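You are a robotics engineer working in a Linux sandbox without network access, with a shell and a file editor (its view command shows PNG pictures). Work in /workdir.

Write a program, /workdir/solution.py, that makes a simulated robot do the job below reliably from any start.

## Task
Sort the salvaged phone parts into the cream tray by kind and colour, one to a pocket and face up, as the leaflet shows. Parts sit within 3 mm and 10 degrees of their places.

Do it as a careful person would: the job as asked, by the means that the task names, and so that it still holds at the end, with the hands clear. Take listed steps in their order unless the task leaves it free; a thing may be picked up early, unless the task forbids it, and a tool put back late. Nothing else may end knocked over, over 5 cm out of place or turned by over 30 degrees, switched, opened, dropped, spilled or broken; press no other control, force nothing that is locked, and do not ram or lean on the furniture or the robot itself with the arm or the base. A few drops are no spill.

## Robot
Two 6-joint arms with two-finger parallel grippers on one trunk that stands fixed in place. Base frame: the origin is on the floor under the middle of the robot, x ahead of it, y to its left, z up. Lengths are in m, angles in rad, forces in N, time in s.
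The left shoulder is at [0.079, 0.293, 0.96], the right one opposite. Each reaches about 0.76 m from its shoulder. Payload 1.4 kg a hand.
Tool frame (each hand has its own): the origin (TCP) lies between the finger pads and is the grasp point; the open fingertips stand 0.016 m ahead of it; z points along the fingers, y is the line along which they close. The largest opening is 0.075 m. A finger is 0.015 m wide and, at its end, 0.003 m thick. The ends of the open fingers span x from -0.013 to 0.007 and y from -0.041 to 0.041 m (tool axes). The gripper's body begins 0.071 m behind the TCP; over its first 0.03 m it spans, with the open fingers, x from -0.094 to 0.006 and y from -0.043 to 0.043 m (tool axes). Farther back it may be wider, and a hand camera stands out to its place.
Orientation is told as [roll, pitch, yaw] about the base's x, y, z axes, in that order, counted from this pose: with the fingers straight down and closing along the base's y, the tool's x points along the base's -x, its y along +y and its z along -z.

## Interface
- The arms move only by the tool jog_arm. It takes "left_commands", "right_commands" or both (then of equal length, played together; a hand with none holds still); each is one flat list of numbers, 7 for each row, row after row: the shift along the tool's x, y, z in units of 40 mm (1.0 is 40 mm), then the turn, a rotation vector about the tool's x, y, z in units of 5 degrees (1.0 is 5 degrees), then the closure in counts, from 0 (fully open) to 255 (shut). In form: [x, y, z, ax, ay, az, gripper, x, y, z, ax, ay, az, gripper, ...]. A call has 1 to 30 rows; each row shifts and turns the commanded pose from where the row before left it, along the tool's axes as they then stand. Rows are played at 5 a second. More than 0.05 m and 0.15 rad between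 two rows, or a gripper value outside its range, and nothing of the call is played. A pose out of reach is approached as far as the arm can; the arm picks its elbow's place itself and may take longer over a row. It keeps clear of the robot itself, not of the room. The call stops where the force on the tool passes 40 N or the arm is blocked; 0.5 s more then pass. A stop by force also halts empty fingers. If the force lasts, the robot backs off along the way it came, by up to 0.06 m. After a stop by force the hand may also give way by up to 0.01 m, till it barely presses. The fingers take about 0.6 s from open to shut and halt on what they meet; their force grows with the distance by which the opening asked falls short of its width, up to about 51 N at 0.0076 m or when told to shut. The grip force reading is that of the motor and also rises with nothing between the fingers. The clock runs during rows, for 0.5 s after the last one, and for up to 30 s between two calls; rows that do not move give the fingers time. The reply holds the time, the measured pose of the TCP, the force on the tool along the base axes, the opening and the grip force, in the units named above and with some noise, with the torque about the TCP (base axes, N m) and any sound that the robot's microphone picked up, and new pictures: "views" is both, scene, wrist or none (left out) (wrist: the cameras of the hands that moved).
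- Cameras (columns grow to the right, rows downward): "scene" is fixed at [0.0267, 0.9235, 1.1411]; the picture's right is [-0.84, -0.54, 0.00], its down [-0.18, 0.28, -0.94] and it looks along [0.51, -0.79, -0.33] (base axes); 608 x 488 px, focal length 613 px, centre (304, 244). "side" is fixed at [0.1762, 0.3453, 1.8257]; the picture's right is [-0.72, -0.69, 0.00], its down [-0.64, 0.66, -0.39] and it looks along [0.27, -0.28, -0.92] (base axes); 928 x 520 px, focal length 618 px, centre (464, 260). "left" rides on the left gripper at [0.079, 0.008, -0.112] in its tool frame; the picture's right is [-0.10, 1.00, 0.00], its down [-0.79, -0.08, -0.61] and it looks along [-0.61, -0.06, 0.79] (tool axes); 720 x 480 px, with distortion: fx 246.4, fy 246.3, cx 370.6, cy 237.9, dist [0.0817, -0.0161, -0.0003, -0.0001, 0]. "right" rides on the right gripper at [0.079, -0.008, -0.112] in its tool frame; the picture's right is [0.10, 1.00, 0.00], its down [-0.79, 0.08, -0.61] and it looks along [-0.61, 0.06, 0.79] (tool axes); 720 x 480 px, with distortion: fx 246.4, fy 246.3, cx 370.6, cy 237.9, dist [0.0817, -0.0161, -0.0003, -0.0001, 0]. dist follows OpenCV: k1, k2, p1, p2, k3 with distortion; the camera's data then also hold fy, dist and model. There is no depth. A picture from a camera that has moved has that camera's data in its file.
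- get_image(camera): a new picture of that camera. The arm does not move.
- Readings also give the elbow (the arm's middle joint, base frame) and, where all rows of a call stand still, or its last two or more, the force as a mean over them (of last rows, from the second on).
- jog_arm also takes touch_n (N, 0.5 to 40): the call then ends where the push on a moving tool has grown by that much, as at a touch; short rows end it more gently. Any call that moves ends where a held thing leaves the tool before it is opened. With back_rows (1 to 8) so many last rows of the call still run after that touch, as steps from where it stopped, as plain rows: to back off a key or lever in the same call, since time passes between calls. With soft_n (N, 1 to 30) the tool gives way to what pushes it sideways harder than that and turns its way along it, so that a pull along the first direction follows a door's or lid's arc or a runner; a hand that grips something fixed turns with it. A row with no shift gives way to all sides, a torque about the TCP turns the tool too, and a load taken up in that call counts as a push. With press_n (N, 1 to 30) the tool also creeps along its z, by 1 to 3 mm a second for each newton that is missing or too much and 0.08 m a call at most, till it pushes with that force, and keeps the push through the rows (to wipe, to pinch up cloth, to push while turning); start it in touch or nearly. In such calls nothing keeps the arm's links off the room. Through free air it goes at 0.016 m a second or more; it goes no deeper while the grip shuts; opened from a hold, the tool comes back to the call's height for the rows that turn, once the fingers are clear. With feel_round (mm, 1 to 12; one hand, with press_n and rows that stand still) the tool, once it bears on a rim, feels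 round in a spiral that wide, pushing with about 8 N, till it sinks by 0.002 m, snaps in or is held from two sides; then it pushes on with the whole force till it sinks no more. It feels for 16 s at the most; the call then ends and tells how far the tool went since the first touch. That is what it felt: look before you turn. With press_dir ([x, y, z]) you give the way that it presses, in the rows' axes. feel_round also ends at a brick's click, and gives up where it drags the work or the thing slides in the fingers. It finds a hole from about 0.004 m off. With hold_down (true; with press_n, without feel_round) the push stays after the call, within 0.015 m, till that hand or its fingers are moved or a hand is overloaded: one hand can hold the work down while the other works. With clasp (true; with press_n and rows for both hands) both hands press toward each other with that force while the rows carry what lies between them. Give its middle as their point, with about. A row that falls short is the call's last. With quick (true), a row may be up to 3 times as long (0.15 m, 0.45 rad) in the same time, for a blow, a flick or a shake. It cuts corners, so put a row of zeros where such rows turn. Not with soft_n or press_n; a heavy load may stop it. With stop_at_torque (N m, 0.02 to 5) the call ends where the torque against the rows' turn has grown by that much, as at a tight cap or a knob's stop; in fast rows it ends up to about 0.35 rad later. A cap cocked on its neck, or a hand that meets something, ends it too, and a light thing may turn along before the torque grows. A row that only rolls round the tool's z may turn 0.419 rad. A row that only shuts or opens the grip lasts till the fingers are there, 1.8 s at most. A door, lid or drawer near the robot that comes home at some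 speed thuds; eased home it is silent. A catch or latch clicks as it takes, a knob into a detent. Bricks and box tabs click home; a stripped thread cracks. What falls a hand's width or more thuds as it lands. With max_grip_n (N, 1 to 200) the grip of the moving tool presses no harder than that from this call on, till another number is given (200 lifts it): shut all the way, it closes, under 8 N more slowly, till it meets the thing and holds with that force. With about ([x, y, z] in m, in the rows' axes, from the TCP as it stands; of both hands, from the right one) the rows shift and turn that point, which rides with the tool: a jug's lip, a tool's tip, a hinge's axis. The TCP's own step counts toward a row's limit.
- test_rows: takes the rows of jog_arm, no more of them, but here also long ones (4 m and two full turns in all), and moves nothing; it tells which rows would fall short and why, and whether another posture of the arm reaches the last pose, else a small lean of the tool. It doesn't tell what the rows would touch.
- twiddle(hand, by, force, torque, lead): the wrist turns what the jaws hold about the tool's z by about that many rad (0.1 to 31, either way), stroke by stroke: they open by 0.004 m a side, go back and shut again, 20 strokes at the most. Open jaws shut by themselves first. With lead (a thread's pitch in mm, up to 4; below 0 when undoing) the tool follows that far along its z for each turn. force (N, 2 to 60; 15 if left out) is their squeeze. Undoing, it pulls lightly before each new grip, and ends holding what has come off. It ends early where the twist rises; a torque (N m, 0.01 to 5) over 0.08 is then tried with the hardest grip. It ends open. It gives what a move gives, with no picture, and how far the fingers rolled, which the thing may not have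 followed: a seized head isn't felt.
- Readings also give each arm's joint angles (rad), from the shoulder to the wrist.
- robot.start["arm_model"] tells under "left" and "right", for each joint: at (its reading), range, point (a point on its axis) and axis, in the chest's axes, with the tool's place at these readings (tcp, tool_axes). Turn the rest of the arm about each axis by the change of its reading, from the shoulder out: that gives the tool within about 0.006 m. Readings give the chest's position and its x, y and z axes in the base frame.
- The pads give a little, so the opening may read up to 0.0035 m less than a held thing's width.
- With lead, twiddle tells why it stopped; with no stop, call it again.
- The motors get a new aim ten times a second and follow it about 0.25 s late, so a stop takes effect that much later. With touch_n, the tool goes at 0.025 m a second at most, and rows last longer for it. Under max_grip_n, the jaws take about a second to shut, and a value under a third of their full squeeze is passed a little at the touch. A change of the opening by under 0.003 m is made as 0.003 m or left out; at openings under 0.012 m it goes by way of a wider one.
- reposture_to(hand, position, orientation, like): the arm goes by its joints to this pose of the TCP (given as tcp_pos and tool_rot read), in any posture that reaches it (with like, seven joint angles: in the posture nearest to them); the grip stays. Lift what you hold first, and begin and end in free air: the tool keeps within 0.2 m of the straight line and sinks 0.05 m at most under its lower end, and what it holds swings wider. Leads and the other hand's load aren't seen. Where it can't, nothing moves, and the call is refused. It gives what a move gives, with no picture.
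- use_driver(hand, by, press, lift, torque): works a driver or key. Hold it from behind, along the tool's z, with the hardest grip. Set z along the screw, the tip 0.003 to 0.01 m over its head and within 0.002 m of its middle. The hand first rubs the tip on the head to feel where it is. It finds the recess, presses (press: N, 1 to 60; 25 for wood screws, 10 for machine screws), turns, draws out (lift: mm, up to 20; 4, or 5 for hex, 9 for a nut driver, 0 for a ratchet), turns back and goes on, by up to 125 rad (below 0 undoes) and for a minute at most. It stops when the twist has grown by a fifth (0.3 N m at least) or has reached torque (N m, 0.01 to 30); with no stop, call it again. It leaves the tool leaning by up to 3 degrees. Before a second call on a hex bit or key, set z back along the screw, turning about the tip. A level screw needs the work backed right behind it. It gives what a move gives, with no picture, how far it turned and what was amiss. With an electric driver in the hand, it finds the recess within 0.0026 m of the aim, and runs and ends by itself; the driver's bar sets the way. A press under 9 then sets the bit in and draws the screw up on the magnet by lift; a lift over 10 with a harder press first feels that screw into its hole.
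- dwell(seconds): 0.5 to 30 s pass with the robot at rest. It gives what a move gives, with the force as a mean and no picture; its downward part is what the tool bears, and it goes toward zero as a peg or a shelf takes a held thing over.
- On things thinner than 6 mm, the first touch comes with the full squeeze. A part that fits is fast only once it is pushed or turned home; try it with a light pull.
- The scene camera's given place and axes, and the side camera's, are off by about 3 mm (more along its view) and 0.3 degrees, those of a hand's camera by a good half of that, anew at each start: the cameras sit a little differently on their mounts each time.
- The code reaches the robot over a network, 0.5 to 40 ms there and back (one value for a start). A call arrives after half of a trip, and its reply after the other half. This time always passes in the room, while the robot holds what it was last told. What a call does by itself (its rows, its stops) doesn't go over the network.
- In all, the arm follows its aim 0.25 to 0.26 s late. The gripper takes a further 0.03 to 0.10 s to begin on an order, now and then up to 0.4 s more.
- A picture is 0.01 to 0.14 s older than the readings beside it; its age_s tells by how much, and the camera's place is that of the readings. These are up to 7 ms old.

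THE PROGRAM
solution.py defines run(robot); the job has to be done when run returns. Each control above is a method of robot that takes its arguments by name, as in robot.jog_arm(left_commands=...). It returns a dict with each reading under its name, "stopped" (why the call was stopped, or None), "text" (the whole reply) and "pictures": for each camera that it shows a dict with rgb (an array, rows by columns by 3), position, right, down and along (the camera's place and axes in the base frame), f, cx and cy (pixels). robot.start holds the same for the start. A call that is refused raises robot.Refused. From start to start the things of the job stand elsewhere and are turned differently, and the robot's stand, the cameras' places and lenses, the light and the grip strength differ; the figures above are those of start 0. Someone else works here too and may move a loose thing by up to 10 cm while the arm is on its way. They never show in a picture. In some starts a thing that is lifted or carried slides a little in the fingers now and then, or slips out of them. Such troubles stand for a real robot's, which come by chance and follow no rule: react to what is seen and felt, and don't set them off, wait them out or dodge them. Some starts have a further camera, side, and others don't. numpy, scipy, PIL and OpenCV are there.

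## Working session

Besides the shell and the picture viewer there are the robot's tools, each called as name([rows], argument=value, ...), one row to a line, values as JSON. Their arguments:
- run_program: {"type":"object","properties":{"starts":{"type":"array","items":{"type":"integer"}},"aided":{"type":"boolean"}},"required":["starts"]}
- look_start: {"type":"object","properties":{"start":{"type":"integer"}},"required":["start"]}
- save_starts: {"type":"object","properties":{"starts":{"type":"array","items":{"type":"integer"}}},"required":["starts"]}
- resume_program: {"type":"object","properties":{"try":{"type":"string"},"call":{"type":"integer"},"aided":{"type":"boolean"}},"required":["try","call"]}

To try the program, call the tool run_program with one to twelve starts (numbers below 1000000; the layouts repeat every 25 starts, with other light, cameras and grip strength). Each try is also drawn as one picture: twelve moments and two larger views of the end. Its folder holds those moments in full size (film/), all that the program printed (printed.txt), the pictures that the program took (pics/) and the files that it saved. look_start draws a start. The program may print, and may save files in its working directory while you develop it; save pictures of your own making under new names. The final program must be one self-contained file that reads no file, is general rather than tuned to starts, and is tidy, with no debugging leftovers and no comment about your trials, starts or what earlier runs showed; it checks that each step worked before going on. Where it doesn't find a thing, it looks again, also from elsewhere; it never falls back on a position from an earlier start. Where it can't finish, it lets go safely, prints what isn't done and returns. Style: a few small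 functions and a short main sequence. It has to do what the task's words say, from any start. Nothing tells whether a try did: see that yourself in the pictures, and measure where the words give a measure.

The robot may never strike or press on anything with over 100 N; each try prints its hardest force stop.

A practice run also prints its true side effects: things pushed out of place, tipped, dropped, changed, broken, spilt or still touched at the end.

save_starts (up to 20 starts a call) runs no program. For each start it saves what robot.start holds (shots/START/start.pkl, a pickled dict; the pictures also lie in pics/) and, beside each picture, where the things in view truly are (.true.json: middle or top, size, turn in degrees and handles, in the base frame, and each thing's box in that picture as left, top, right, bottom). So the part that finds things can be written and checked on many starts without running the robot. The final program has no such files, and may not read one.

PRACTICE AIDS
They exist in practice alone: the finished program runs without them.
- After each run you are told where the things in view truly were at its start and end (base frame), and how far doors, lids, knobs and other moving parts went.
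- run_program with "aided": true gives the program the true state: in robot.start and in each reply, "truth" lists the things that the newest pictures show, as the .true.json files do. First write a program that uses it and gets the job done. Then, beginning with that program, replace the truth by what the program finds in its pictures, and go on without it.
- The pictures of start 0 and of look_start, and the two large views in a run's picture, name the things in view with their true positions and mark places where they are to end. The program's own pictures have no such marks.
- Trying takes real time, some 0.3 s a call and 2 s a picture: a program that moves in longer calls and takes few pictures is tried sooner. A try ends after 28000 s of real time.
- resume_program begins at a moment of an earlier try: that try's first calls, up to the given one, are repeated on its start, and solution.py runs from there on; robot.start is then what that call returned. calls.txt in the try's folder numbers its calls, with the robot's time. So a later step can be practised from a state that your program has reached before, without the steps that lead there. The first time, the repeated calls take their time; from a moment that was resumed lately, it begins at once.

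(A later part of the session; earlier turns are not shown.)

```bash
cd /workdir/dev; cat p6_plan.py p7_moves.py
```

```text
# ---------------------------------------------------------------- choosing grips

HOVER = 0.03
LEANS = np.radians([-27, -20, -12, 0, 8, 16, 22, 27, 32, 36, 39, 43, 50])
PAD = np.array([(0.007 - u * (0.015 + 0.022 * t), 0, 0.016 - 0.001 * u - 0.029 * t)
                for u in np.linspace(0, 1, 31) for t in np.linspace(0, 0.4, 25)])  # the end of a finger's pad, in the tool's frame
RESTS = sorted(product((-0.155, -0.1, -0.03), np.arange(-0.36, 0.4, 0.035)), key=lambda p: abs(p[1]) + 2 * p[0])  # where parts may wait


@dataclass
class Grip:
    arm: Arm
    kind: Kind
    lean: float
    quarter: int  # quarter turns of the hand against the part

    @property
    def width(self):
        return self.kind.size[1 - self.quarter % 2] * MM

    def on(self, T, slide=0):
        """The hand's pose on a part at T, with the middle of what the slanting fingertips touch at the part's gripping point."""
        kind, across = self.kind, self.quarter % 2
        H = hand([0, 0, 0], 0, self.lean)
        x, _, z = apply(H, PAD).T
        touching = x[z < z.min() + (3 if kind.tall else 2.5) * MM]
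        if T[2, 2] > (0.93 if kind.tall else 0.97):
            middle = np.array([0, 0, kind.size[2] * MM / 2])
            T = level(apply(T, middle) - middle, heading(T))
        point = level(np.r_[kind.grip_at, 0] * np.eye(3)[across] * MM, self.quarter * np.pi / 2)
        return T @ point @ pose([slide - (touching.min() + touching.max()) / 2, 0, kind.tips[0] * MM - z.min()]) @ H

    def headroom(self, heights, H, room):
        """The least height of the camera and the fingers over what lies under them, as these close from room beside the part."""
        t, u, v = np.meshgrid([0, 0.06, 0.15, 0.3, 0.5, 0.8], np.linspace(0, 1, 12), np.linspace(0, 1, 7))
        x, y = 0.008 - u * (0.017 + 0.022 * t), self.width / 2 + 0.001 + v * (room + 0.003 + 0.0055 * t)
        P = apply(H, np.vstack([np.stack([x, side * y, 0.016 - 0.03 * t], -1).reshape(-1, 3) for side in (1, -1)]))
        P = np.vstack([P, apply(H, CAMERA) + np.c_[disc(0.02), np.full(16, -0.016)]])
        return (P[:, 2] - heights[cells(P)]).min()

    def around(self, T, heights, rooms):
        """For picking a part up: a price, the hand's pose, how far what lies there holds the hand up, and the room beside each finger."""
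        options = []
        for room, slide in product(rooms, (0, -0.003, 0.003)):
            H = self.on(T, slide)
            lift = max(0, -self.headroom(heights, H, room))
            too_high = max(0, apply(inv(T) @ raised(H, lift), PAD)[:, 2].min() - self.kind.tips[1] * MM)
            options.append((100 * lift + 1000 * too_high + 150 * (0.005 - room) + 100 * abs(slide), H, lift, room))
        return min(options, key=lambda option: option[0])


def hovering(H):
    """The pose over H in which the fingers are clear of everything and the camera has a fair view of what lies under them."""
    return raised(H, max(0, HOVER - apply(H, PAD)[:, 2].min(), 0.1 - apply(H, CAMERA)[2]))


def grips(arms, kind, T, surroundings=None, across=False, exact=False):
    """The grips with which a part can be set down at T or, given its surroundings, picked up there, with their prices."""
    found = {}
    for arm, lean, quarter in product(arms, LEANS, range(0, 4, 1 if across or kind.symmetry > 1 else 2)):
        grip = Grip(arm, kind, lean, quarter)
        H = grip.on(T)
        if (strain := arm.strain(H)) < np.inf and arm.strain(hovering(H)) < np.inf:
            key = arm, lean, quarter * (kind.symmetry == 1)
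            price = strain + lean ** 2 / 2 + 0.4 * (lean < 0) + (3 + 12 * exact) * max(0, lean - 0.62) + 0.1 * arm.parked + key[2] % 2
            if surroundings:
                face_on = unit(apply(hovering(H), CAMERA) - T[:3, 3]) @ T[:3, 2]
                price += grip.around(T, *surroundings)[0] + 20 * (H[:3, 1] @ T[:3, 2]) ** 2 + 12 * H[2, 1] ** 2 + 10 * max(0, 0.55 - face_on)
            found[key] = min(found.get(key, (np.inf,)), (price, grip), key=lambda f: f[0])
    return found


def link(picks, places):
    """The cheapest way to carry a part: its price, and the grips as they stand to the part at the two ends."""
    ways = [(picks[key][0] + places[key][0], picks[key][1], places[key][1]) for key in picks if key in places]
    return min(ways, key=lambda way: way[0], default=(np.inf, None, None))


def free_rests(heights):
    """Level places with room around them, on the table or a mat."""
    around = (np.c_[disc(0.034, n=60), np.zeros(60)] * np.linspace(0, 1, 12)[:, None, None]).reshape(-1, 3)
    grounds = [(p, heights[cells(around + [*p, 0])]) for p in RESTS]
    return [pose([*p, z[0]]) for p, z in grounds if np.ptp(z) < MM and z[0] < -2 * MM]


def turning_over(arms, part, heights):
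    """For a tumbled module, taken with the greatest lean: the grip with the least lean, and the module as that sets it down."""
    ways = [(Grip(arm, part.kind.turned, LEANS[0], 0), rest @ level([0, 0, 0], yaw))
            for arm, rest, yaw in product(arms, free_rests(heights)[:10], np.radians(range(-90, 91, 30)))]
    prices = [grip.arm.strain(grip.on(T)) + grip.arm.strain(hovering(grip.on(T))) + gap(T, part.T) + grip.arm.parked for grip, T in ways]
    if min(prices, default=np.inf) == np.inf:
        return {}, None
    grip, T = ways[np.argmin(prices)]
    return {(grip.arm, LEANS[-1], 0): (0, grip)}, Part(grip.kind, part.colour, T)


def plan(arms, scene, part, pocket):
    """The next move toward a pocket, or aside if that is None: two grips and where it ends. Where one grip won't do, it ends on the table."""
    kind, heights = part.kind, scene.heights(part)
    here = heights, scene.rooms(part.T)
    across = kind.symmetry == 1 and min((price for price, _ in grips(arms, kind, part.T, here).values()), default=np.inf) > 2.5
    picks, places = grips(arms, kind, part.T, here, across), {}
    if pocket:
        places, pocket = turning_over(arms, part, heights) if kind.turned else (grips(arms, kind, pocket.T, exact=True), pocket)
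    best = *link(picks, places), pocket
    rests = [T for T in free_rests(heights) if gap(T, part.T) > 0.03 and (pocket or abs(T[1, 3]) > 0.07)]
    for tried, rest in enumerate(sorted(rests, key=lambda T: 0 if pocket else gap(T, part.T) + T[0, 3])[:8]):
        if best[0] < 3.5 + tried or not picks:
            break
        for yaw in np.radians(range(0, 360 // kind.symmetry, 45)):
            spot = replace(part, T=rest @ level([0, 0, 0], yaw))
            there = grips(arms, kind, spot.T, (heights, scene.rooms(spot.T)) if kind.turned else None, across)
            price, *first = link(picks, there)
            best = min(best, (price + (link(there, places)[0] + 0.5 if pocket else 0), *first, spot), key=lambda way: way[0])
    return best[1:]


# ---------------------------------------------------------------- looking

def rise(arm):
    if (hovering(arm.T) - arm.T)[2, 3] < 0.008:
        return True
    if arm.joints(hovering(arm.T)) is None:
        return arm.step(np.array([0, -0.07, 0.02, 0, 0, 0]))
    return arm.go(hovering(arm.T))


def travel(arm, H):
    return rise(arm) and arm.go(hovering(H), 0.006)


def park(arm):
    if not arm.parked:
        rise(arm)
        arm.parked = arm.go(hand(arm.base + [0.3, 0.45 * arm.sign, 0.86]), 0.03)


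def take_turn(arms, arm):
    for other in arms:
        if other is not arm:
            park(other)
    arm.parked = False


def observe(arm, scene):
    """A picture, placed by the tray if that is in sight. What the arm's errors can't explain is a shift of the tray."""
    view = arm.look()
    seen, share, H = arm.sight(view, scene.landmarks())
    if share is not None and share < FOUND and view.T[2, 3] > 0.07:
        T = refind_tray(view, scene.tray, scene.dark_patches(), scene.landmarks())
        if T is not None:
            scene.move_tray(T)
            seen, share, H = arm.sight(view, scene.landmarks())
    view.placed = share is not None and share > FOUND
    if view.placed:
        if not arm.learn(view, seen, H):
            shift = flattened(arm.reckoned(view)) @ inv(flattened(seen))
            scene.move_tray(shift @ scene.tray)
            seen = shift @ seen
        arm.adopt(view, seen, H)
    return view


def track(part, view, scene, *spreads):
    """Updates a part's pose from a close picture. False if it isn't there. Glare may take its colour away, but gives it no other."""
    for spread in spreads:
        T, share = scene.locate(part, view, spread)
        colour = colour_of(part.kind, T, view)
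        if share > (0.38 if part.kind is not MODULE else 0.42 if colour else 0.58) and colour in (part.colour, 'black', None):
            part.T, part.trust = T, share * 0.8
            return True
    return False


def calibrate(arm):
    """Finds the tray with this arm's camera, and so where the hand truly is."""
    for x, y, z in ((0.42, 0.05 + 0.08 * arm.sign, 0.93), (0.40, 0.05, 0.86), (0.36, 0.1 * arm.sign, 0.9), (0.46, 0.14 * arm.sign, 0.9)):
        arm.go(hand(arm.base + [x, y, z], 0, 0.15), 0.02)
        view = arm.look()
        T = find_tray(view) if arm.find_fingers(view) else None
        if T is not None:
            view.T = inv(T) @ view.T
            seen, share, H = arm.sight(view, MARKS)
            if share and share > FOUND and arm.learn(view, seen, H):
                return True
    return False


def look_down(arm, scene, spots, yaw=0, height=0.06):
    """Pictures from over these spots on the table."""
    views = []
    for x, y in spots:
        poses = [hovering(hand([max(x, arm.base[0] + 0.26), y, height], yaw, lean)) for lean in LEANS[LEANS >= 0]]
        H = min(poses, key=lambda H: arm.strain(H) + H[0, 2])
        if arm.strain(H) < np.inf and rise(arm):
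            arm.opening = WIDE
            views += [observe(arm, scene)] if arm.go(H, 0.012) else []
    return views


def examine(arms, scene, T):
    """Looks closely at a place from three sides, and learns anew what lies there."""
    arm = arms[int(T[1, 3] < -0.04)]
    take_turn(arms, arm)
    views = [view for yaw in (0, 0.7, -0.7) for view in look_down(arm, scene, [T[:2, 3]], yaw, 0.04)]
    scene.forget(lambda part: gap(part.T, T) < 0.03)
    scene.examined.append(T)
    for view in views:
        scene.notice(view)


def survey(arm, scene):
    """Looks over this arm's half of the table, each time from other places, for its mat and the parts."""
    shift, yaw = ((0, 0), (0.025, 0.6), (-0.025, -0.6))[scene.surveys % 3]
    rows = enumerate((0.03, 0.2, 0.36) if arm.sign > 0 else (-0.09, -0.26, -0.42))
    spots = [(x, y + shift) for k, y in rows for x in np.linspace(-0.17 - shift, 0.63 + arm.base[0] if k else 0.04, 4 if k else 3)[::(-1) ** k]]
    views = look_down(arm, scene, spots, yaw)
    mat = find_mat(views)
    if mat is not None:
        scene.mats[arm.side] = mat
        scene.draw_ground()
    for view in views:
        scene.notice(view)


def search_table(arms, scene):
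    scene.forget(lambda part: True)
    for arm in sorted(arms, key=lambda arm: arm.parked):
        take_turn(arms, arm)
        survey(arm, scene)
    scene.surveys += 1


def check_tray(arms, scene):
    """Looks at each seated part again, and more closely where that leaves a doubt."""
    views = []
    for arm in sorted(arms, key=lambda arm: arm.parked):
        take_turn(arms, arm)
        spots = [apply(scene.tray, np.array([x, y, 0]))[:2] for y in ((0.11, 0.02) if arm.sign > 0 else (-0.1,)) for x in (-0.07, 0.04)]
        views += look_down(arm, scene, spots)
    for pocket in scene.pockets:
        part = scene.filling(pocket)
        clear = sorted((view for view in views if view.placed and view.shows_well(pocket)), key=lambda view: gap(view.T, pocket.T))
        if part and not any(track(part, view, scene, 0.001) and part.fills(pocket) for view in clear[:3]):
            scene.parts.remove(part)
            examine(arms, scene, pocket.T)


# ---------------------------------------------------------------- moving parts

class Failed(Exception):
    pass


def need(condition, trouble):
    if not condition:
        raise Failed(trouble)


def holding(grip):
    return grip.arm.opening == 0 and abs(grip.arm.width - grip.width + 0.001) < 0.003


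def in_hand(part, grip, view, guess):
    """The held part's pose in the tool's frame. It is looked for farther off if it seems to have slid."""
    view = copy(view)
    view.T, fits = grip.arm.mount, []
    for spread in (1, 4):
        sigma = np.array([0.001, 0.0005 / spread, 0.001, 0.015, 0.04, 0.015]) * spread
        fits.append(fit(part.edges, guess, [view], sigma, (5 * spread, 5, 3, 2, 1.5)))
    held, share, _ = fits[int(fits[1][1] > max(0.5, fits[0][1] + 0.12))]
    need(share > 0.22, 'it is not seen in the hand')
    return held


def squared(held):
    """A part's pose in the tool's frame after the fingers have centred it and turned it square to their pads."""
    side = max((held[:3, i] * s for i in (0, 1) for s in (1, -1)), key=lambda axis: axis[1])
    return pose(held[:3, 3] * [1, 0, 1], turn(np.cross(side, [0, 1, 0])) @ held[:3, :3])


def levelling(arm, H, held):
    """The hand's axes near the pose H that bring a part which has pivoted between the pads as near to level as the arm allows."""
    tilt = np.cross((H @ held)[:3, 2], [0, 0, 1]) @ H[:3, 1]
    poses = [H @ pose(TIP) @ pose(np.zeros(3), turn([0, share * tilt, 0])) @ pose(-TIP) for share in (1, 0.7, 0.4) if abs(tilt) > 0.15]
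    return next((T for T in poses if arm.strain(T) < np.inf), H)[:3, :3]


def pick(scene, part, grip):
    """Lifts a part and gives its pose in the hand."""
    arm = grip.arm
    _, H, lift, room = grip.around(part.T, scene.heights(part), scene.rooms(part.T))
    arm.opening = grip.width + 2 * room
    need(travel(arm, H), 'the hand did not get there')
    need(track(part, observe(arm, scene), scene, 0.004, 0.008), 'it is not there')
    need(part in scene.loose(), 'it is in its pocket after all')
    for close in (False, True):
        if close and unit(apply(arm.T, CAMERA) - part.T[:3, 3]) @ part.T[:3, 2] > 0.45:
            track(part, observe(arm, scene), scene, 0.002)
        error = part.T[2, 3] - scene.height(part.T[:3, 3])
        if abs(error) < 0.004 and part.T[2, 2] > 0.997 and not scene.in_tray(part.T):
            part.T, arm.fix = raised(part.T, -error), raised(arm.fix, -error)
        _, H, lift, _ = grip.around(part.T, scene.heights(part), [room])
        above, within = (0.003 * (lift > 0), 0.0003 + room / 4) if close else (0.01, 0.003)
        need(arm.settle(raised(H, lift + above), within, 0.001 + above / 5), 'the hand did not settle')
    for _ in range(3 * (lift > 0)):
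        arm.go(raised(H, lift - 0.002 * (not part.kind.tall)), tries=1)
        if arm.miss(H)[2] + lift > -0.001:
            break
    held = squared(inv(arm.T) @ part.T)
    arm.shut()
    need(holding(grip), 'the fingers missed it')
    part.trust = 0
    need(rise(arm), 'it slipped')
    return held


def place(scene, part, grip, held, goal):
    """Lets the held part go as low over its goal as the fingers can, and looks how it lies."""
    arm, exact = grip.arm, goal in scene.pockets
    for higher in (0, 0.02, 0.04):
        H = raised(hovering(grip.on(goal.T)), higher)
        need(travel(arm, H) and holding(grip), 'it did not get there')
        view = observe(arm, scene)
        if seen := not exact or view.placed and gap(grip.on(goal.T), H) < 0.01:
            break
    need(seen, 'the tray is not seen')
    held = in_hand(part, grip, view, held)
    R = levelling(arm, grip.on(goal.T), held)
    if R[:, 2] @ arm.T[:3, 2] < 0.995:
        need(travel(arm, pose(goal.T[:3, 3] - R @ held[:3, 3], R)), 'it did not get there')
    for attempt in range(6):
        above, within = 0.005 * (attempt == 0), 0.0009 + 0.0001 * attempt if exact else 0.005
        H = pose(goal.T[:3, 3] - R @ held[:3, 3], R)
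        lowest = apply(H @ held, np.c_[part.outline() * MM, np.zeros(24)])[:, 2].min() - goal.T[2, 3]
        H = raised(H, max(0.0025 - grip.headroom(scene.heights(part), H, 0.004), 0.002 - lowest))
        if there := norm(arm.miss(H)[:2]) < within and abs(arm.miss(H)[2]) < (0.002 if exact else 0.003):
            break
        arm.settle(raised(H, above), 0.6 * within + above / 5, 0.0012 + above / 5)
        need(holding(grip), 'it slipped')
        if exact:
            observe(arm, scene)
    need(there, 'the hand did not settle')
    let_go(scene, part, arm, held)
    need(track(part, observe(arm, scene), scene, 0.004), 'it is not where it was put')


def let_go(scene, part, arm, held):
    part.T = flattened(arm.T @ held, scene.height((arm.T @ held)[:3, 3]))
    arm.open(0.007)
    rise(arm)


def put_down(scene, part, grip):
    """Sets down what the hand still holds, at a free place if it can get to one."""
    arm, heights = grip.arm, scene.heights(part)
    poses = [grip.on(T @ level([0, 0, 0], yaw)) for T in free_rests(heights)[:6] for yaw in np.radians(range(0, 360, 45))]
    H = min(poses, key=arm.strain, default=arm.T)
    if arm.strain(H) < np.inf:
        travel(arm, H)
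    arm.settle(raised(arm.T, 0.003 - grip.headroom(heights, arm.T, 0.003)), 0.005, 0.002)
    let_go(scene, part, arm, inv(grip.on(np.eye(4))))


def give_up(scene, part, grip):
    """Frees the hand after a mishap, and notes its pose so that the next try goes another way."""
    arm = grip.arm
    arm.mishaps.append(arm.T)
    if arm.opening == 0:
        arm.shut()
        if part.trust == 0 and arm.width > 0.005:
            put_down(scene, part, grip)
        else:
            part.T = flattened(arm.T @ pose(TIP))
            arm.open(0.007)


def carry(arms, scene, part, pocket):
    """Takes a part one move toward its pocket, or aside. After a mishap it lets go safely and finds out where things are."""
    first, last, goal = plan(arms, scene, part, pocket if part.T[2, 2] > 0.95 else None)
    origin = part.T
    try:
        need(first, 'no grip reaches it')
        take_turn(arms, first.arm)
        held = pick(scene, part, first)
        if goal.kind is not part.kind:
            new_underside = pose(np.multiply(part.kind.size, [0.5, 0, 0.5]) * MM, turn([0, -np.pi / 2, 0]))
            held, part.kind = held @ level([0, 0, 0], first.quarter * np.pi / 2) @ new_underside, goal.kind
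        place(scene, part, last, held, goal)
    except Failed as trouble:
        print(f'Trouble with a {part}: {trouble}.')
        if first:
            give_up(scene, part, last)
        find_again(arms, scene, part)
    if not pocket and gap(part.T, origin) > 0.01:
        examine(arms, scene, origin)


def find_again(arms, scene, part):
    """Looks for a part where it was last, and failing that on the whole table."""
    if part in scene.loose():
        scene.parts.remove(part)
        known = scene.count(part)
        examine(arms, scene, part.T)
        if scene.count(part) <= known:
            search_table(arms, scene)


def fill(arms, scene, pocket):
    part = None
    for _ in range(10):
        if scene.filling(pocket) or scene.surveys > 8:
            return
        if part not in scene.loose():
            alike = [part for part in scene.loose() if part.like(pocket)]
            part = min(alike, key=lambda part: gap(part.T, pocket.T) - 20 * min(part.trust, 0.33), default=None)
        if part and part.trust <= SURE:
            examine(arms, scene, part.T)
        elif other := scene.in_the_way(part, pocket) if part else pocket.kind is not MODULE and scene.cover():
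            carry(arms, scene, other, None)
        elif part:
            carry(arms, scene, part, pocket)
        else:
            search_table(arms, scene)


def run(robot):
    scene, arms = Scene(), [Arm(robot, side) for side in ('left', 'right')]
    for arm in arms:
        take_turn(arms, arm)
        if not calibrate(arm):
            print('Not done: the tray was not found, so no part was sorted.')
            return
        survey(arm, scene)
    scene.surveys += 1
    for _ in range(3):
        for pocket in scene.pockets:
            fill(arms, scene, pocket)
        check_tray(arms, scene)
        empty = [str(pocket) for pocket in scene.pockets if not scene.filling(pocket)]
        if not empty:
            break
    for arm in arms:
        park(arm)
    print(f'Not done: no {", ".join(empty)} in its pocket.' if empty else 'All parts are in their pockets.')
```

```bash
cd /workdir/dev; cat log.py; ls ../runs | tail -20
```

```text
# ================================================================ development wrapper
import pickle, sys, time
np.set_printoptions(precision=1,suppress=True,linewidth=200)
class Cut(Exception): pass
class Recorder:
    def __init__(s,robot):
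        s.r=robot;s.start=robot.start;s.Refused=robot.Refused;s.log=[];s.views=[];s.notes=open('notes.txt','w');s.scenes=[];s.locs=[];s.hands=[]
    def __getattr__(s,name):
        def call(**k):
            if len(s.log)>1500: raise Cut()
            o=getattr(s.r,name)(**k)
            s.log.append((name,k,{**o,'pictures':{c:{a:b for a,b in p.items() if a!='rgb'} for c,p in o.get('pictures',{}).items()}}))
            if o.get("stopped"): note('   STOPPED',str(o['stopped'])[:150])
            elif 'sound' in o['text'] or 'heard' in o['text']: note('   SOUND',[l for l in o['text'].split('\n') if 'sound' in l or 'heard' in l])
            return o
        return call
    def save(s):
        pickle.dump((s.start,s.log),open('log.pkl','wb'))
        pickle.dump([(i,a.side,a.mount,w,v.T,getattr(v,'share',0),n) for i,a,w,v,n in s.views],open('views.pkl','wb'))
        pickle.dump((s.locs,s.hands),open('locs.pkl','wb'));pickle.dump(s.scenes,open('scenes.pkl','wb'));s.notes.close()
REC=None
def note(*a): print(len(REC.log),*a,file=REC.notes,flush=True)
def mm(T,O=np.eye(4)): return diff(T,O)*1e3
def wrap(owner,name):
    def deco(f):
        g=globals() if owner is None else None
        old=g[name] if g else getattr(owner,name)
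        new=lambda *a,**k:f(old,*a,**k)
        g.__setitem__(name,new) if g else setattr(owner,name,new)
    return deco
class Light: pass
def kn(k): return 'side' if k is ON_ITS_SIDE else 'down' if k is FACE_DOWN else k.name
@wrap(Arm,'look')
def _(old,a):
    r=REC
    for k,e in enumerate(r.views[:-30]):
        if isinstance(e[3],View): l=Light();l.T=e[3].T;l.share=getattr(e[3],'share',0);r.views[k]=(*e[:3],l,e[4])
    v=old(a);v.i=len(r.log)-1;v.share=None
    r.views.append((v.i,a,a.width,v,sys._getframe(3).f_code.co_name));return v
@wrap(Arm,'sight')
def _(old,a,v,L):
    o=old(a,v,L);v.share=o[1] and round(float(o[1]),2);v.jump='' if o[0] is None else mm(o[0],a.reckoned(v))[:3];return o
@wrap(Scene,'move_tray')
def _(old,s,T):
    note('TRAY MOVED',mm(T));old(s,T)
@wrap(None,'refind_tray')
def _(old,*a):
    t=time.time();o=old(*a);note('   refind',o is not None,'share',a[0].share,round(time.time()-t,1),'s view',a[0].i);return o
@wrap(None,'observe')
def _(old,a,s):
    v=old(a,s)
    if sys._getframe(2).f_code.co_name=='place': note('   obs',v.share,v.jump)
    return v
@wrap(Arm,'settle')
def _(old,a,T,*p,**k):
    n=len(REC.log);o=old(a,T,*p,**k);note('   settle',o,len(REC.log)-n,-a.miss(T)*1e3);return o
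@wrap(Arm,'go')
def _(old,a,T,*p,**k):
    o=old(a,T,*p,**k)
    if not o: note('   go failed',a.joints(T) is None,-a.miss(T)*1e3)
    return o
@wrap(Arm,'shut')
def _(old,a):
    old(a);note('   shut',round(a.width*1e3,1),'tip',apply(a.T,TIP)*1e3)
@wrap(None,'locate')
def _(old,part,v,*p):
    kind,T=part.kind,part.T;S,s=old(part,v,*p)
    if sys._getframe(3).f_code.co_name=='notice': return S,s
    REC.locs.append((v.i,kn(kind),part.colour,T,p[1],S,s));note('   locate',kn(kind),colour_of(kind,S,v),'share',round(s,2),'moved',mm(S,T)[[0,1,2,5]],'z',round(S[2,3]*1e3,1),'tilt',round(np.degrees(np.arccos(min(1,S[2,2]))),1),'| loc',v.share,v.jump,'view',v.i);return S,s
_fit=fit
@wrap(None,'fit')
def _(old,*a):
    global FITS
    FITS=FITS[-1:]+[old(*a)];return FITS[-1]
FITS=[]
@wrap(None,'in_hand')
def _(old,part,g,v,guess):
    REC.hands.append((v.i,kn(part.kind),part.colour,guess))
    try: return old(part,g,v,guess)
    finally: note('   in hand',mm(FITS[0][0],guess),round(FITS[0][1],2),'wide',mm(FITS[1][0],guess)[[0,2,4]],round(FITS[1][1],2),'view',v.i)
@wrap(None,'plan')
def _(old,arms,scene,part,goal):
    t=time.time();o=a,b,end=old(arms,scene,part,goal)
    note('PLAN',kn(part.kind) if part.kind.turned else part,mm(part.T),round(part.trust,2),a and (a.arm.side,round(np.degrees(a.lean)),a.quarter,b.quarter),'to',end is not None and mm(end.T)[[0,1,5]],'s',round(time.time()-t,1))
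    REC.scenes.append((len(REC.log),dict(scene.mats),scene.tray,[(kn(p.kind),p.colour,p.T,p.trust) for p in scene.parts]));return o
@wrap(None,'let_go')
def _(old,scene,part,arm,held):
    T=arm.T@held;g=min(scene.pockets,key=lambda p:gap(p.T,T))
    if scene.in_tray(T): note('   RELEASE',part,mm(T,g.T),'tip z',round(apply(arm.T,TIP)[2]*1e3,1))
    old(scene,part,arm,held)
@wrap(None,'place')
def _(old,scene,part,grip,held,goal):
    old(scene,part,grip,held,goal);note('   LIES',part,mm(part.T,goal.T),scene.in_tray(goal.T) and ('seated' if part not in scene.loose() else 'NOT SEATED'))
@wrap(None,'need')
def _(old,c,t):
    if not c: note('FAILED',t)
    old(c,t)
@wrap(None,'survey')
def _(old,arm,scene):
    note('SURVEY',arm.side);old(arm,scene)
    note('   mats',{k:mm(T)[[0,1,5]] for k,T in scene.mats.items()})
    for p in scene.loose():
        if p.T[1,3]*arm.sign>-.03 and p.trust>.15: note('   seen',kn(p.kind) if p.kind.turned else p,mm(p.T),round(p.trust,2))
@wrap(None,'examine')
def _(old,arms,scene,T):
    note('EXAMINE',mm(T)[:3]);old(arms,scene,T)
    for p in scene.parts:
        if gap(p.T,T)<.04 or gap(p.T,T)<.12 and p.trust>SURE and p in scene.loose(): note('   there',kn(p.kind) if p.kind.turned else p,mm(p.T),round(p.trust,2),p not in scene.loose())
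@wrap(None,'check_tray')
def _(old,arms,scene):
    note('CHECK');old(arms,scene)
    for k in scene.pockets:
        p=min(scene.parts,key=lambda p:gap(p.T,k.T));note('   FINAL',k,p,mm(p.T,k.T),round(p.trust,2),p.fills(k))
    note('   base',[(a.side,a.base*1e3,a.errors[0]*1e3) for a in arms])
@wrap(None,'run')
def _(old,robot):
    global REC
    REC=Recorder(robot);t=time.time()
    try: old(REC)
    except Cut: print('CUT')
    finally: note('END',round(time.time()-t),'s');REC.save()
017_start26
018_start26
019_start26
020_start26
021_start26
022_start35
022_start43
023_start43
024_start43
025_start12
026_start60
026_start62
027_start50
027_start54
027_start64
027_start68
028_start60
028_start64
029_start60
029_start64
```

run_program(starts=[85,89,95,97,79,76])

```text
start 85: the program ran to its end; ended at 1363 s after 821 calls; force stops 0; side effects: none; picture: runs/030_start85/film.png
truly, at the start (base frame, m): charge port board middle [0.565, -0.362, 0.732], turned 75.0 degrees; charge port board middle [0.63, -0.367, 0.732], turned -110.0 degrees; charge port board middle [0.569, 0.361, 0.732], turned 101.0 degrees; charge port board middle [0.632, 0.361, 0.732], turned 101.0 degrees; charge port board middle [0.574, 0.269, 0.732], turned -84.0 degrees; charge port board middle [0.446, 0.36, 0.732], turned -96.0 degrees; dual sim holder middle [0.508, -0.267, 0.731], turned -95.0 degrees; dual sim holder middle [0.575, -0.271, 0.731], turned 87.0 degrees; dual sim holder middle [0.503, -0.36, 0.731], turned 84.0 degrees; dual sim holder middle [0.388, 0.362, 0.736], turned -115.0 degrees; dual sim holder middle [0.637, -0.274, 0.731], turned -104.0 degrees; dual sim holder middle [0.63, 0.269, 0.731], turned 75.0 degrees; camera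 bezel middle [0.39, -0.26, 0.731], turned -111.0 degrees; camera module middle [0.343, 0.089, 0.724], turned 174.0 degrees; camera bezel middle [0.38, -0.352, 0.731], turned -81.0 degrees; camera module middle [0.673, -0.376, 0.726], turned 111.0 degrees
truly, at the end (base frame, m): charge port board middle [0.617, 0.109, 0.729], turned -91.0 degrees; charge port board middle [0.576, 0.109, 0.729], turned -91.0 degrees; charge port board middle [0.576, 0.009, 0.729], turned -91.0 degrees; charge port board middle [0.616, 0.009, 0.729], turned -92.0 degrees; charge port board middle [0.616, -0.091, 0.729], turned -92.0 degrees; charge port board middle [0.578, -0.091, 0.729], turned -90.0 degrees; dual sim holder middle [0.522, -0.056, 0.728], turned -90.0 degrees; dual sim holder middle [0.522, -0.115, 0.728], turned -90.0 degrees; dual sim holder middle [0.487, -0.055, 0.728], turned -90.0 degrees; dual sim holder middle [0.487, -0.114, 0.728], turned -88.0 degrees; dual sim holder middle [0.452, -0.055, 0.728], turned -90.0 degrees; dual sim holder middle [0.452, -0.114, 0.728], turned -90.0 degrees; camera bezel middle [0.461, 0.052, 0.728], turned -91.0 degrees; camera module middle [0.512, 0.107, 0.731], turned -180.0 degrees; camera bezel middle [0.462, 0.007, 0.728], turned -89.0 degrees; camera module middle [0.46, 0.106, 0.731], turned 90.0 degrees
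Trouble with a black board: it is not there.
Trouble with a yellow holder: it is in its pocket after all.
Trouble with a module: it slipped.
Trouble with a module: the fingers missed it.
All parts are in their pockets.

start 89: the program ran to its end; ended at 1230 s after 741 calls; force stops 0; side effects: none; picture: runs/030_start89/film.png
truly, at the start (base frame, m): charge port board middle [0.519, -0.326, 0.732], turned 77.0 degrees; charge port board middle [0.583, -0.329, 0.732], turned -108.0 degrees; charge port board middle [0.571, 0.369, 0.732], turned 102.0 degrees; charge port board middle [0.634, 0.371, 0.732], turned 103.0 degrees; charge port board middle [0.579, 0.278, 0.732], turned -82.0 degrees; charge port board middle [0.449, 0.365, 0.732], turned -94.0 degrees; dual sim holder middle [0.459, -0.232, 0.731], turned -93.0 degrees; dual sim holder middle [0.526, -0.234, 0.731], turned 89.0 degrees; dual sim holder middle [0.457, -0.329, 0.736], turned 85.0 degrees; dual sim holder middle [0.39, 0.363, 0.731], turned -109.0 degrees; dual sim holder middle [0.589, -0.236, 0.731], turned -102.0 degrees; dual sim holder middle [0.635, 0.279, 0.731], turned 77.0 degrees; camera bezel middle [0.341, -0.229, 0.731], turned -110.0 degrees; camera module middle [0.354, 0.321, 0.727], turned 96.0 degrees; camera bezel middle [0.333, -0.321, 0.731], turned -80.0 degrees; camera module middle [0.448, -0.342, 0.731], turned -13.0 degrees
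truly, at the end (base frame, m): charge port board middle [0.527, 0.11, 0.729], turned -91.0 degrees; charge port board middle [0.566, 0.11, 0.729], turned -90.0 degrees; charge port board middle [0.566, 0.009, 0.729], turned -89.0 degrees; charge port board middle [0.528, 0.011, 0.729], turned -91.0 degrees; charge port board middle [0.566, -0.09, 0.729], turned -88.0 degrees; charge port board middle [0.528, -0.09, 0.729], turned -96.0 degrees; dual sim holder middle [0.471, -0.055, 0.728], turned -89.0 degrees; dual sim holder middle [0.472, -0.114, 0.728], turned -88.0 degrees; dual sim holder middle [0.437, -0.055, 0.728], turned -91.0 degrees; dual sim holder middle [0.437, -0.114, 0.728], turned -93.0 degrees; dual sim holder middle [0.402, -0.054, 0.728], turned -90.0 degrees; dual sim holder middle [0.403, -0.114, 0.728], turned -90.0 degrees; camera bezel middle [0.411, 0.052, 0.728], turned 1.0 degrees; camera module middle [0.461, 0.107, 0.731], turned 90.0 degrees; camera bezel middle [0.41, 0.008, 0.728], turned -92.0 degrees; camera module middle [0.411, 0.107, 0.731], turned -179.0 degrees
Trouble with a bezel: it is in its pocket after all.
Trouble with a bezel: the fingers missed it.
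All parts are in their pockets.

start 95: the program ran to its end; ended at 1597 s after 884 calls; force stops 0; side effects: none; picture: runs/030_start95/film.png
truly, at the start (base frame, m): charge port board middle [0.545, -0.327, 0.732], turned 80.0 degrees; charge port board middle [0.609, -0.325, 0.732], turned -104.0 degrees; charge port board middle [0.569, 0.36, 0.732], turned 94.0 degrees; charge port board middle [0.631, 0.353, 0.732], turned 94.0 degrees; charge port board middle [0.562, 0.269, 0.732], turned -91.0 degrees; charge port board middle [0.446, 0.374, 0.732], turned -103.0 degrees; dual sim holder middle [0.478, -0.237, 0.731], turned -90.0 degrees; dual sim holder middle [0.546, -0.235, 0.731], turned 93.0 degrees; dual sim holder middle [0.483, -0.33, 0.731], turned 90.0 degrees; dual sim holder middle [0.388, 0.381, 0.731], turned -118.0 degrees; dual sim holder middle [0.608, -0.232, 0.731], turned -99.0 degrees; dual sim holder middle [0.618, 0.262, 0.731], turned 68.0 degrees; camera bezel middle [0.36, -0.242, 0.731], turned -106.0 degrees; camera module middle [0.428, 0.399, 0.727], turned 157.0 degrees; camera bezel middle [0.359, -0.334, 0.731], turned -76.0 degrees; camera module middle [0.498, -0.442, 0.724], turned 66.0 degrees
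truly, at the end (base frame, m): charge port board middle [0.577, 0.11, 0.729], turned -90.0 degrees; charge port board middle [0.615, 0.11, 0.729], turned -91.0 degrees; charge port board middle [0.577, 0.01, 0.729], turned -91.0 degrees; charge port board middle [0.616, 0.01, 0.729], turned -88.0 degrees; charge port board middle [0.616, -0.09, 0.729], turned -89.0 degrees; charge port board middle [0.577, -0.09, 0.729], turned -91.0 degrees; dual sim holder middle [0.522, -0.114, 0.728], turned -91.0 degrees; dual sim holder middle [0.521, -0.056, 0.728], turned -90.0 degrees; dual sim holder middle [0.488, -0.055, 0.728], turned -90.0 degrees; dual sim holder middle [0.488, -0.114, 0.728], turned -90.0 degrees; dual sim holder middle [0.453, -0.055, 0.728], turned -92.0 degrees; dual sim holder middle [0.452, -0.114, 0.728], turned -90.0 degrees; camera bezel middle [0.461, 0.053, 0.728], turned -90.0 degrees; camera module middle [0.513, 0.145, 0.731], turned 179.0 degrees; camera bezel middle [0.46, 0.007, 0.728], turned 0.0 degrees; camera module middle [0.46, 0.106, 0.731], turned 180.0 degrees
Trouble with a green board: the fingers missed it.
Trouble with a black board: it did not get there.
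Trouble with a black board: the hand did not settle.
Trouble with a black board: the hand did not settle.
Trouble with a bezel: the hand did not settle.
All parts are in their pockets.

start 97: the program ran to its end; ended at 1226 s after 737 calls; force stops 0; side effects: none; picture: runs/030_start97/film.png
truly, at the start (base frame, m): charge port board middle [0.608, -0.348, 0.732], turned 78.0 degrees; charge port board middle [0.673, -0.349, 0.732], turned -107.0 degrees; charge port board middle [0.571, 0.368, 0.732], turned 101.0 degrees; charge port board middle [0.634, 0.368, 0.732], turned 101.0 degrees; charge port board middle [0.576, 0.276, 0.732], turned -84.0 degrees; charge port board middle [0.448, 0.367, 0.732], turned -96.0 degrees; dual sim holder middle [0.545, -0.256, 0.731], turned -92.0 degrees; dual sim holder middle [0.613, -0.256, 0.731], turned 91.0 degrees; dual sim holder middle [0.547, -0.349, 0.731], turned 87.0 degrees; dual sim holder middle [0.39, 0.367, 0.731], turned -111.0 degrees; dual sim holder middle [0.676, -0.256, 0.731], turned -101.0 degrees; dual sim holder middle [0.632, 0.276, 0.731], turned 75.0 degrees; camera bezel middle [0.428, -0.256, 0.731], turned -108.0 degrees; camera module middle [0.633, 0.267, 0.736], turned -79.0 degrees; camera bezel middle [0.423, -0.348, 0.731], turned -78.0 degrees; camera module middle [0.639, -0.222, 0.727], turned -104.0 degrees
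truly, at the end (base frame, m): charge port board middle [0.577, 0.11, 0.729], turned -92.0 degrees; charge port board middle [0.617, 0.11, 0.729], turned -92.0 degrees; charge port board middle [0.577, 0.01, 0.729], turned -89.0 degrees; charge port board middle [0.617, 0.01, 0.729], turned -90.0 degrees; charge port board middle [0.617, -0.09, 0.729], turned -91.0 degrees; charge port board middle [0.577, -0.09, 0.729], turned -89.0 degrees; dual sim holder middle [0.522, -0.055, 0.728], turned -90.0 degrees; dual sim holder middle [0.522, -0.114, 0.728], turned -90.0 degrees; dual sim holder middle [0.487, -0.055, 0.728], turned -92.0 degrees; dual sim holder middle [0.486, -0.114, 0.728], turned -91.0 degrees; dual sim holder middle [0.452, -0.054, 0.728], turned -89.0 degrees; dual sim holder middle [0.452, -0.114, 0.728], turned -91.0 degrees; camera bezel middle [0.46, 0.053, 0.728], turned -90.0 degrees; camera module middle [0.461, 0.146, 0.731], turned -89.0 degrees; camera bezel middle [0.46, 0.007, 0.728], turned -90.0 degrees; camera module middle [0.46, 0.107, 0.731], turned -91.0 degrees
Trouble with a yellow holder: it is not there.
All parts are in their pockets.

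start 79: the program ran to its end; ended at 1172 s after 673 calls; force stops 0; side effects: none; picture: runs/030_start79/film.png
truly, at the start (base frame, m): charge port board middle [0.492, -0.302, 0.732], turned 78.0 degrees; charge port board middle [0.557, -0.303, 0.732], turned -107.0 degrees; charge port board middle [0.545, 0.417, 0.732], turned 102.0 degrees; charge port board middle [0.608, 0.419, 0.732], turned 103.0 degrees; charge port board middle [0.553, 0.326, 0.732], turned -82.0 degrees; charge port board middle [0.422, 0.412, 0.732], turned -94.0 degrees; dual sim holder middle [0.43, -0.21, 0.731], turned -92.0 degrees; dual sim holder middle [0.497, -0.21, 0.731], turned 91.0 degrees; dual sim holder middle [0.43, -0.303, 0.731], turned 87.0 degrees; dual sim holder middle [0.364, 0.41, 0.731], turned -109.0 degrees; dual sim holder middle [0.56, -0.21, 0.731], turned -101.0 degrees; dual sim holder middle [0.609, 0.327, 0.731], turned 77.0 degrees; camera bezel middle [0.312, -0.21, 0.731], turned -108.0 degrees; camera module middle [0.259, 0.433, 0.724], turned 19.0 degrees; camera bezel middle [0.307, -0.301, 0.731], turned -78.0 degrees; camera module middle [0.715, -0.222, 0.724], turned 130.0 degrees
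truly, at the end (base frame, m): charge port board middle [0.51, 0.164, 0.729], turned -98.0 degrees; charge port board middle [0.549, 0.159, 0.729], turned -97.0 degrees; charge port board middle [0.537, 0.059, 0.729], turned -98.0 degrees; charge port board middle [0.499, 0.065, 0.729], turned -98.0 degrees; charge port board middle [0.525, -0.04, 0.729], turned -97.0 degrees; charge port board middle [0.487, -0.034, 0.729], turned -96.0 degrees; dual sim holder middle [0.429, -0.053, 0.728], turned -97.0 degrees; dual sim holder middle [0.436, 0.007, 0.728], turned -96.0 degrees; dual sim holder middle [0.402, 0.01, 0.728], turned -97.0 degrees; dual sim holder middle [0.395, -0.048, 0.728], turned -97.0 degrees; dual sim holder middle [0.367, 0.015, 0.728], turned -98.0 degrees; dual sim holder middle [0.359, -0.044, 0.728], turned -96.0 degrees; camera bezel middle [0.389, 0.12, 0.728], turned -96.0 degrees; camera module middle [0.399, 0.212, 0.731], turned -97.0 degrees; camera bezel middle [0.382, 0.075, 0.728], turned -96.0 degrees; camera module middle [0.396, 0.174, 0.731], turned 172.0 degrees
Trouble with a green board: it is not there.
Trouble with a red holder: it did not get there.
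All parts are in their pockets.

start 76: the program ran to its end; ended at 1265 s after 807 calls; force stops 0; side effects: none; picture: runs/030_start76/film.png
truly, at the start (base frame, m): charge port board middle [0.571, -0.363, 0.732], turned 66.0 degrees; charge port board middle [0.635, -0.377, 0.732], turned -119.0 degrees; charge port board middle [0.545, 0.338, 0.732], turned 100.0 degrees; charge port board middle [0.607, 0.338, 0.732], turned 101.0 degrees; charge port board middle [0.549, 0.246, 0.732], turned -84.0 degrees; charge port board middle [0.422, 0.338, 0.732], turned -96.0 degrees; dual sim holder middle [0.53, -0.259, 0.731], turned -104.0 degrees; dual sim holder middle [0.596, -0.274, 0.731], turned 78.0 degrees; dual sim holder middle [0.511, -0.351, 0.731], turned 75.0 degrees; dual sim holder middle [0.363, 0.338, 0.731], turned -111.0 degrees; dual sim holder middle [0.657, -0.287, 0.731], turned -113.0 degrees; dual sim holder middle [0.605, 0.246, 0.731], turned 75.0 degrees; camera bezel middle [0.415, -0.234, 0.731], turned -121.0 degrees; camera module middle [0.387, 0.188, 0.726], turned -65.0 degrees; camera bezel middle [0.39, -0.323, 0.731], turned -90.0 degrees; camera module middle [0.477, -0.365, 0.727], turned 30.0 degrees
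truly, at the end (base frame, m): charge port board middle [0.616, 0.11, 0.729], turned -91.0 degrees; charge port board middle [0.577, 0.11, 0.729], turned -91.0 degrees; charge port board middle [0.578, 0.01, 0.729], turned -89.0 degrees; charge port board middle [0.617, 0.009, 0.729], turned -89.0 degrees; charge port board middle [0.616, -0.09, 0.729], turned -91.0 degrees; charge port board middle [0.578, -0.09, 0.729], turned -90.0 degrees; dual sim holder middle [0.522, -0.055, 0.728], turned -89.0 degrees; dual sim holder middle [0.522, -0.114, 0.728], turned -90.0 degrees; dual sim holder middle [0.487, -0.055, 0.728], turned -90.0 degrees; dual sim holder middle [0.487, -0.113, 0.728], turned -89.0 degrees; dual sim holder middle [0.452, -0.056, 0.728], turned -89.0 degrees; dual sim holder middle [0.452, -0.114, 0.728], turned -91.0 degrees; camera bezel middle [0.461, 0.053, 0.728], turned -91.0 degrees; camera module middle [0.512, 0.144, 0.731], turned 0.0 degrees; camera bezel middle [0.461, 0.006, 0.728], turned -89.0 degrees; camera bezel middle [0.513, 0.052, 0.728], turned -89.0 degrees
Trouble with a module: it is not there.
Trouble with a green board: it is not there.
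All parts are in their pockets.
```

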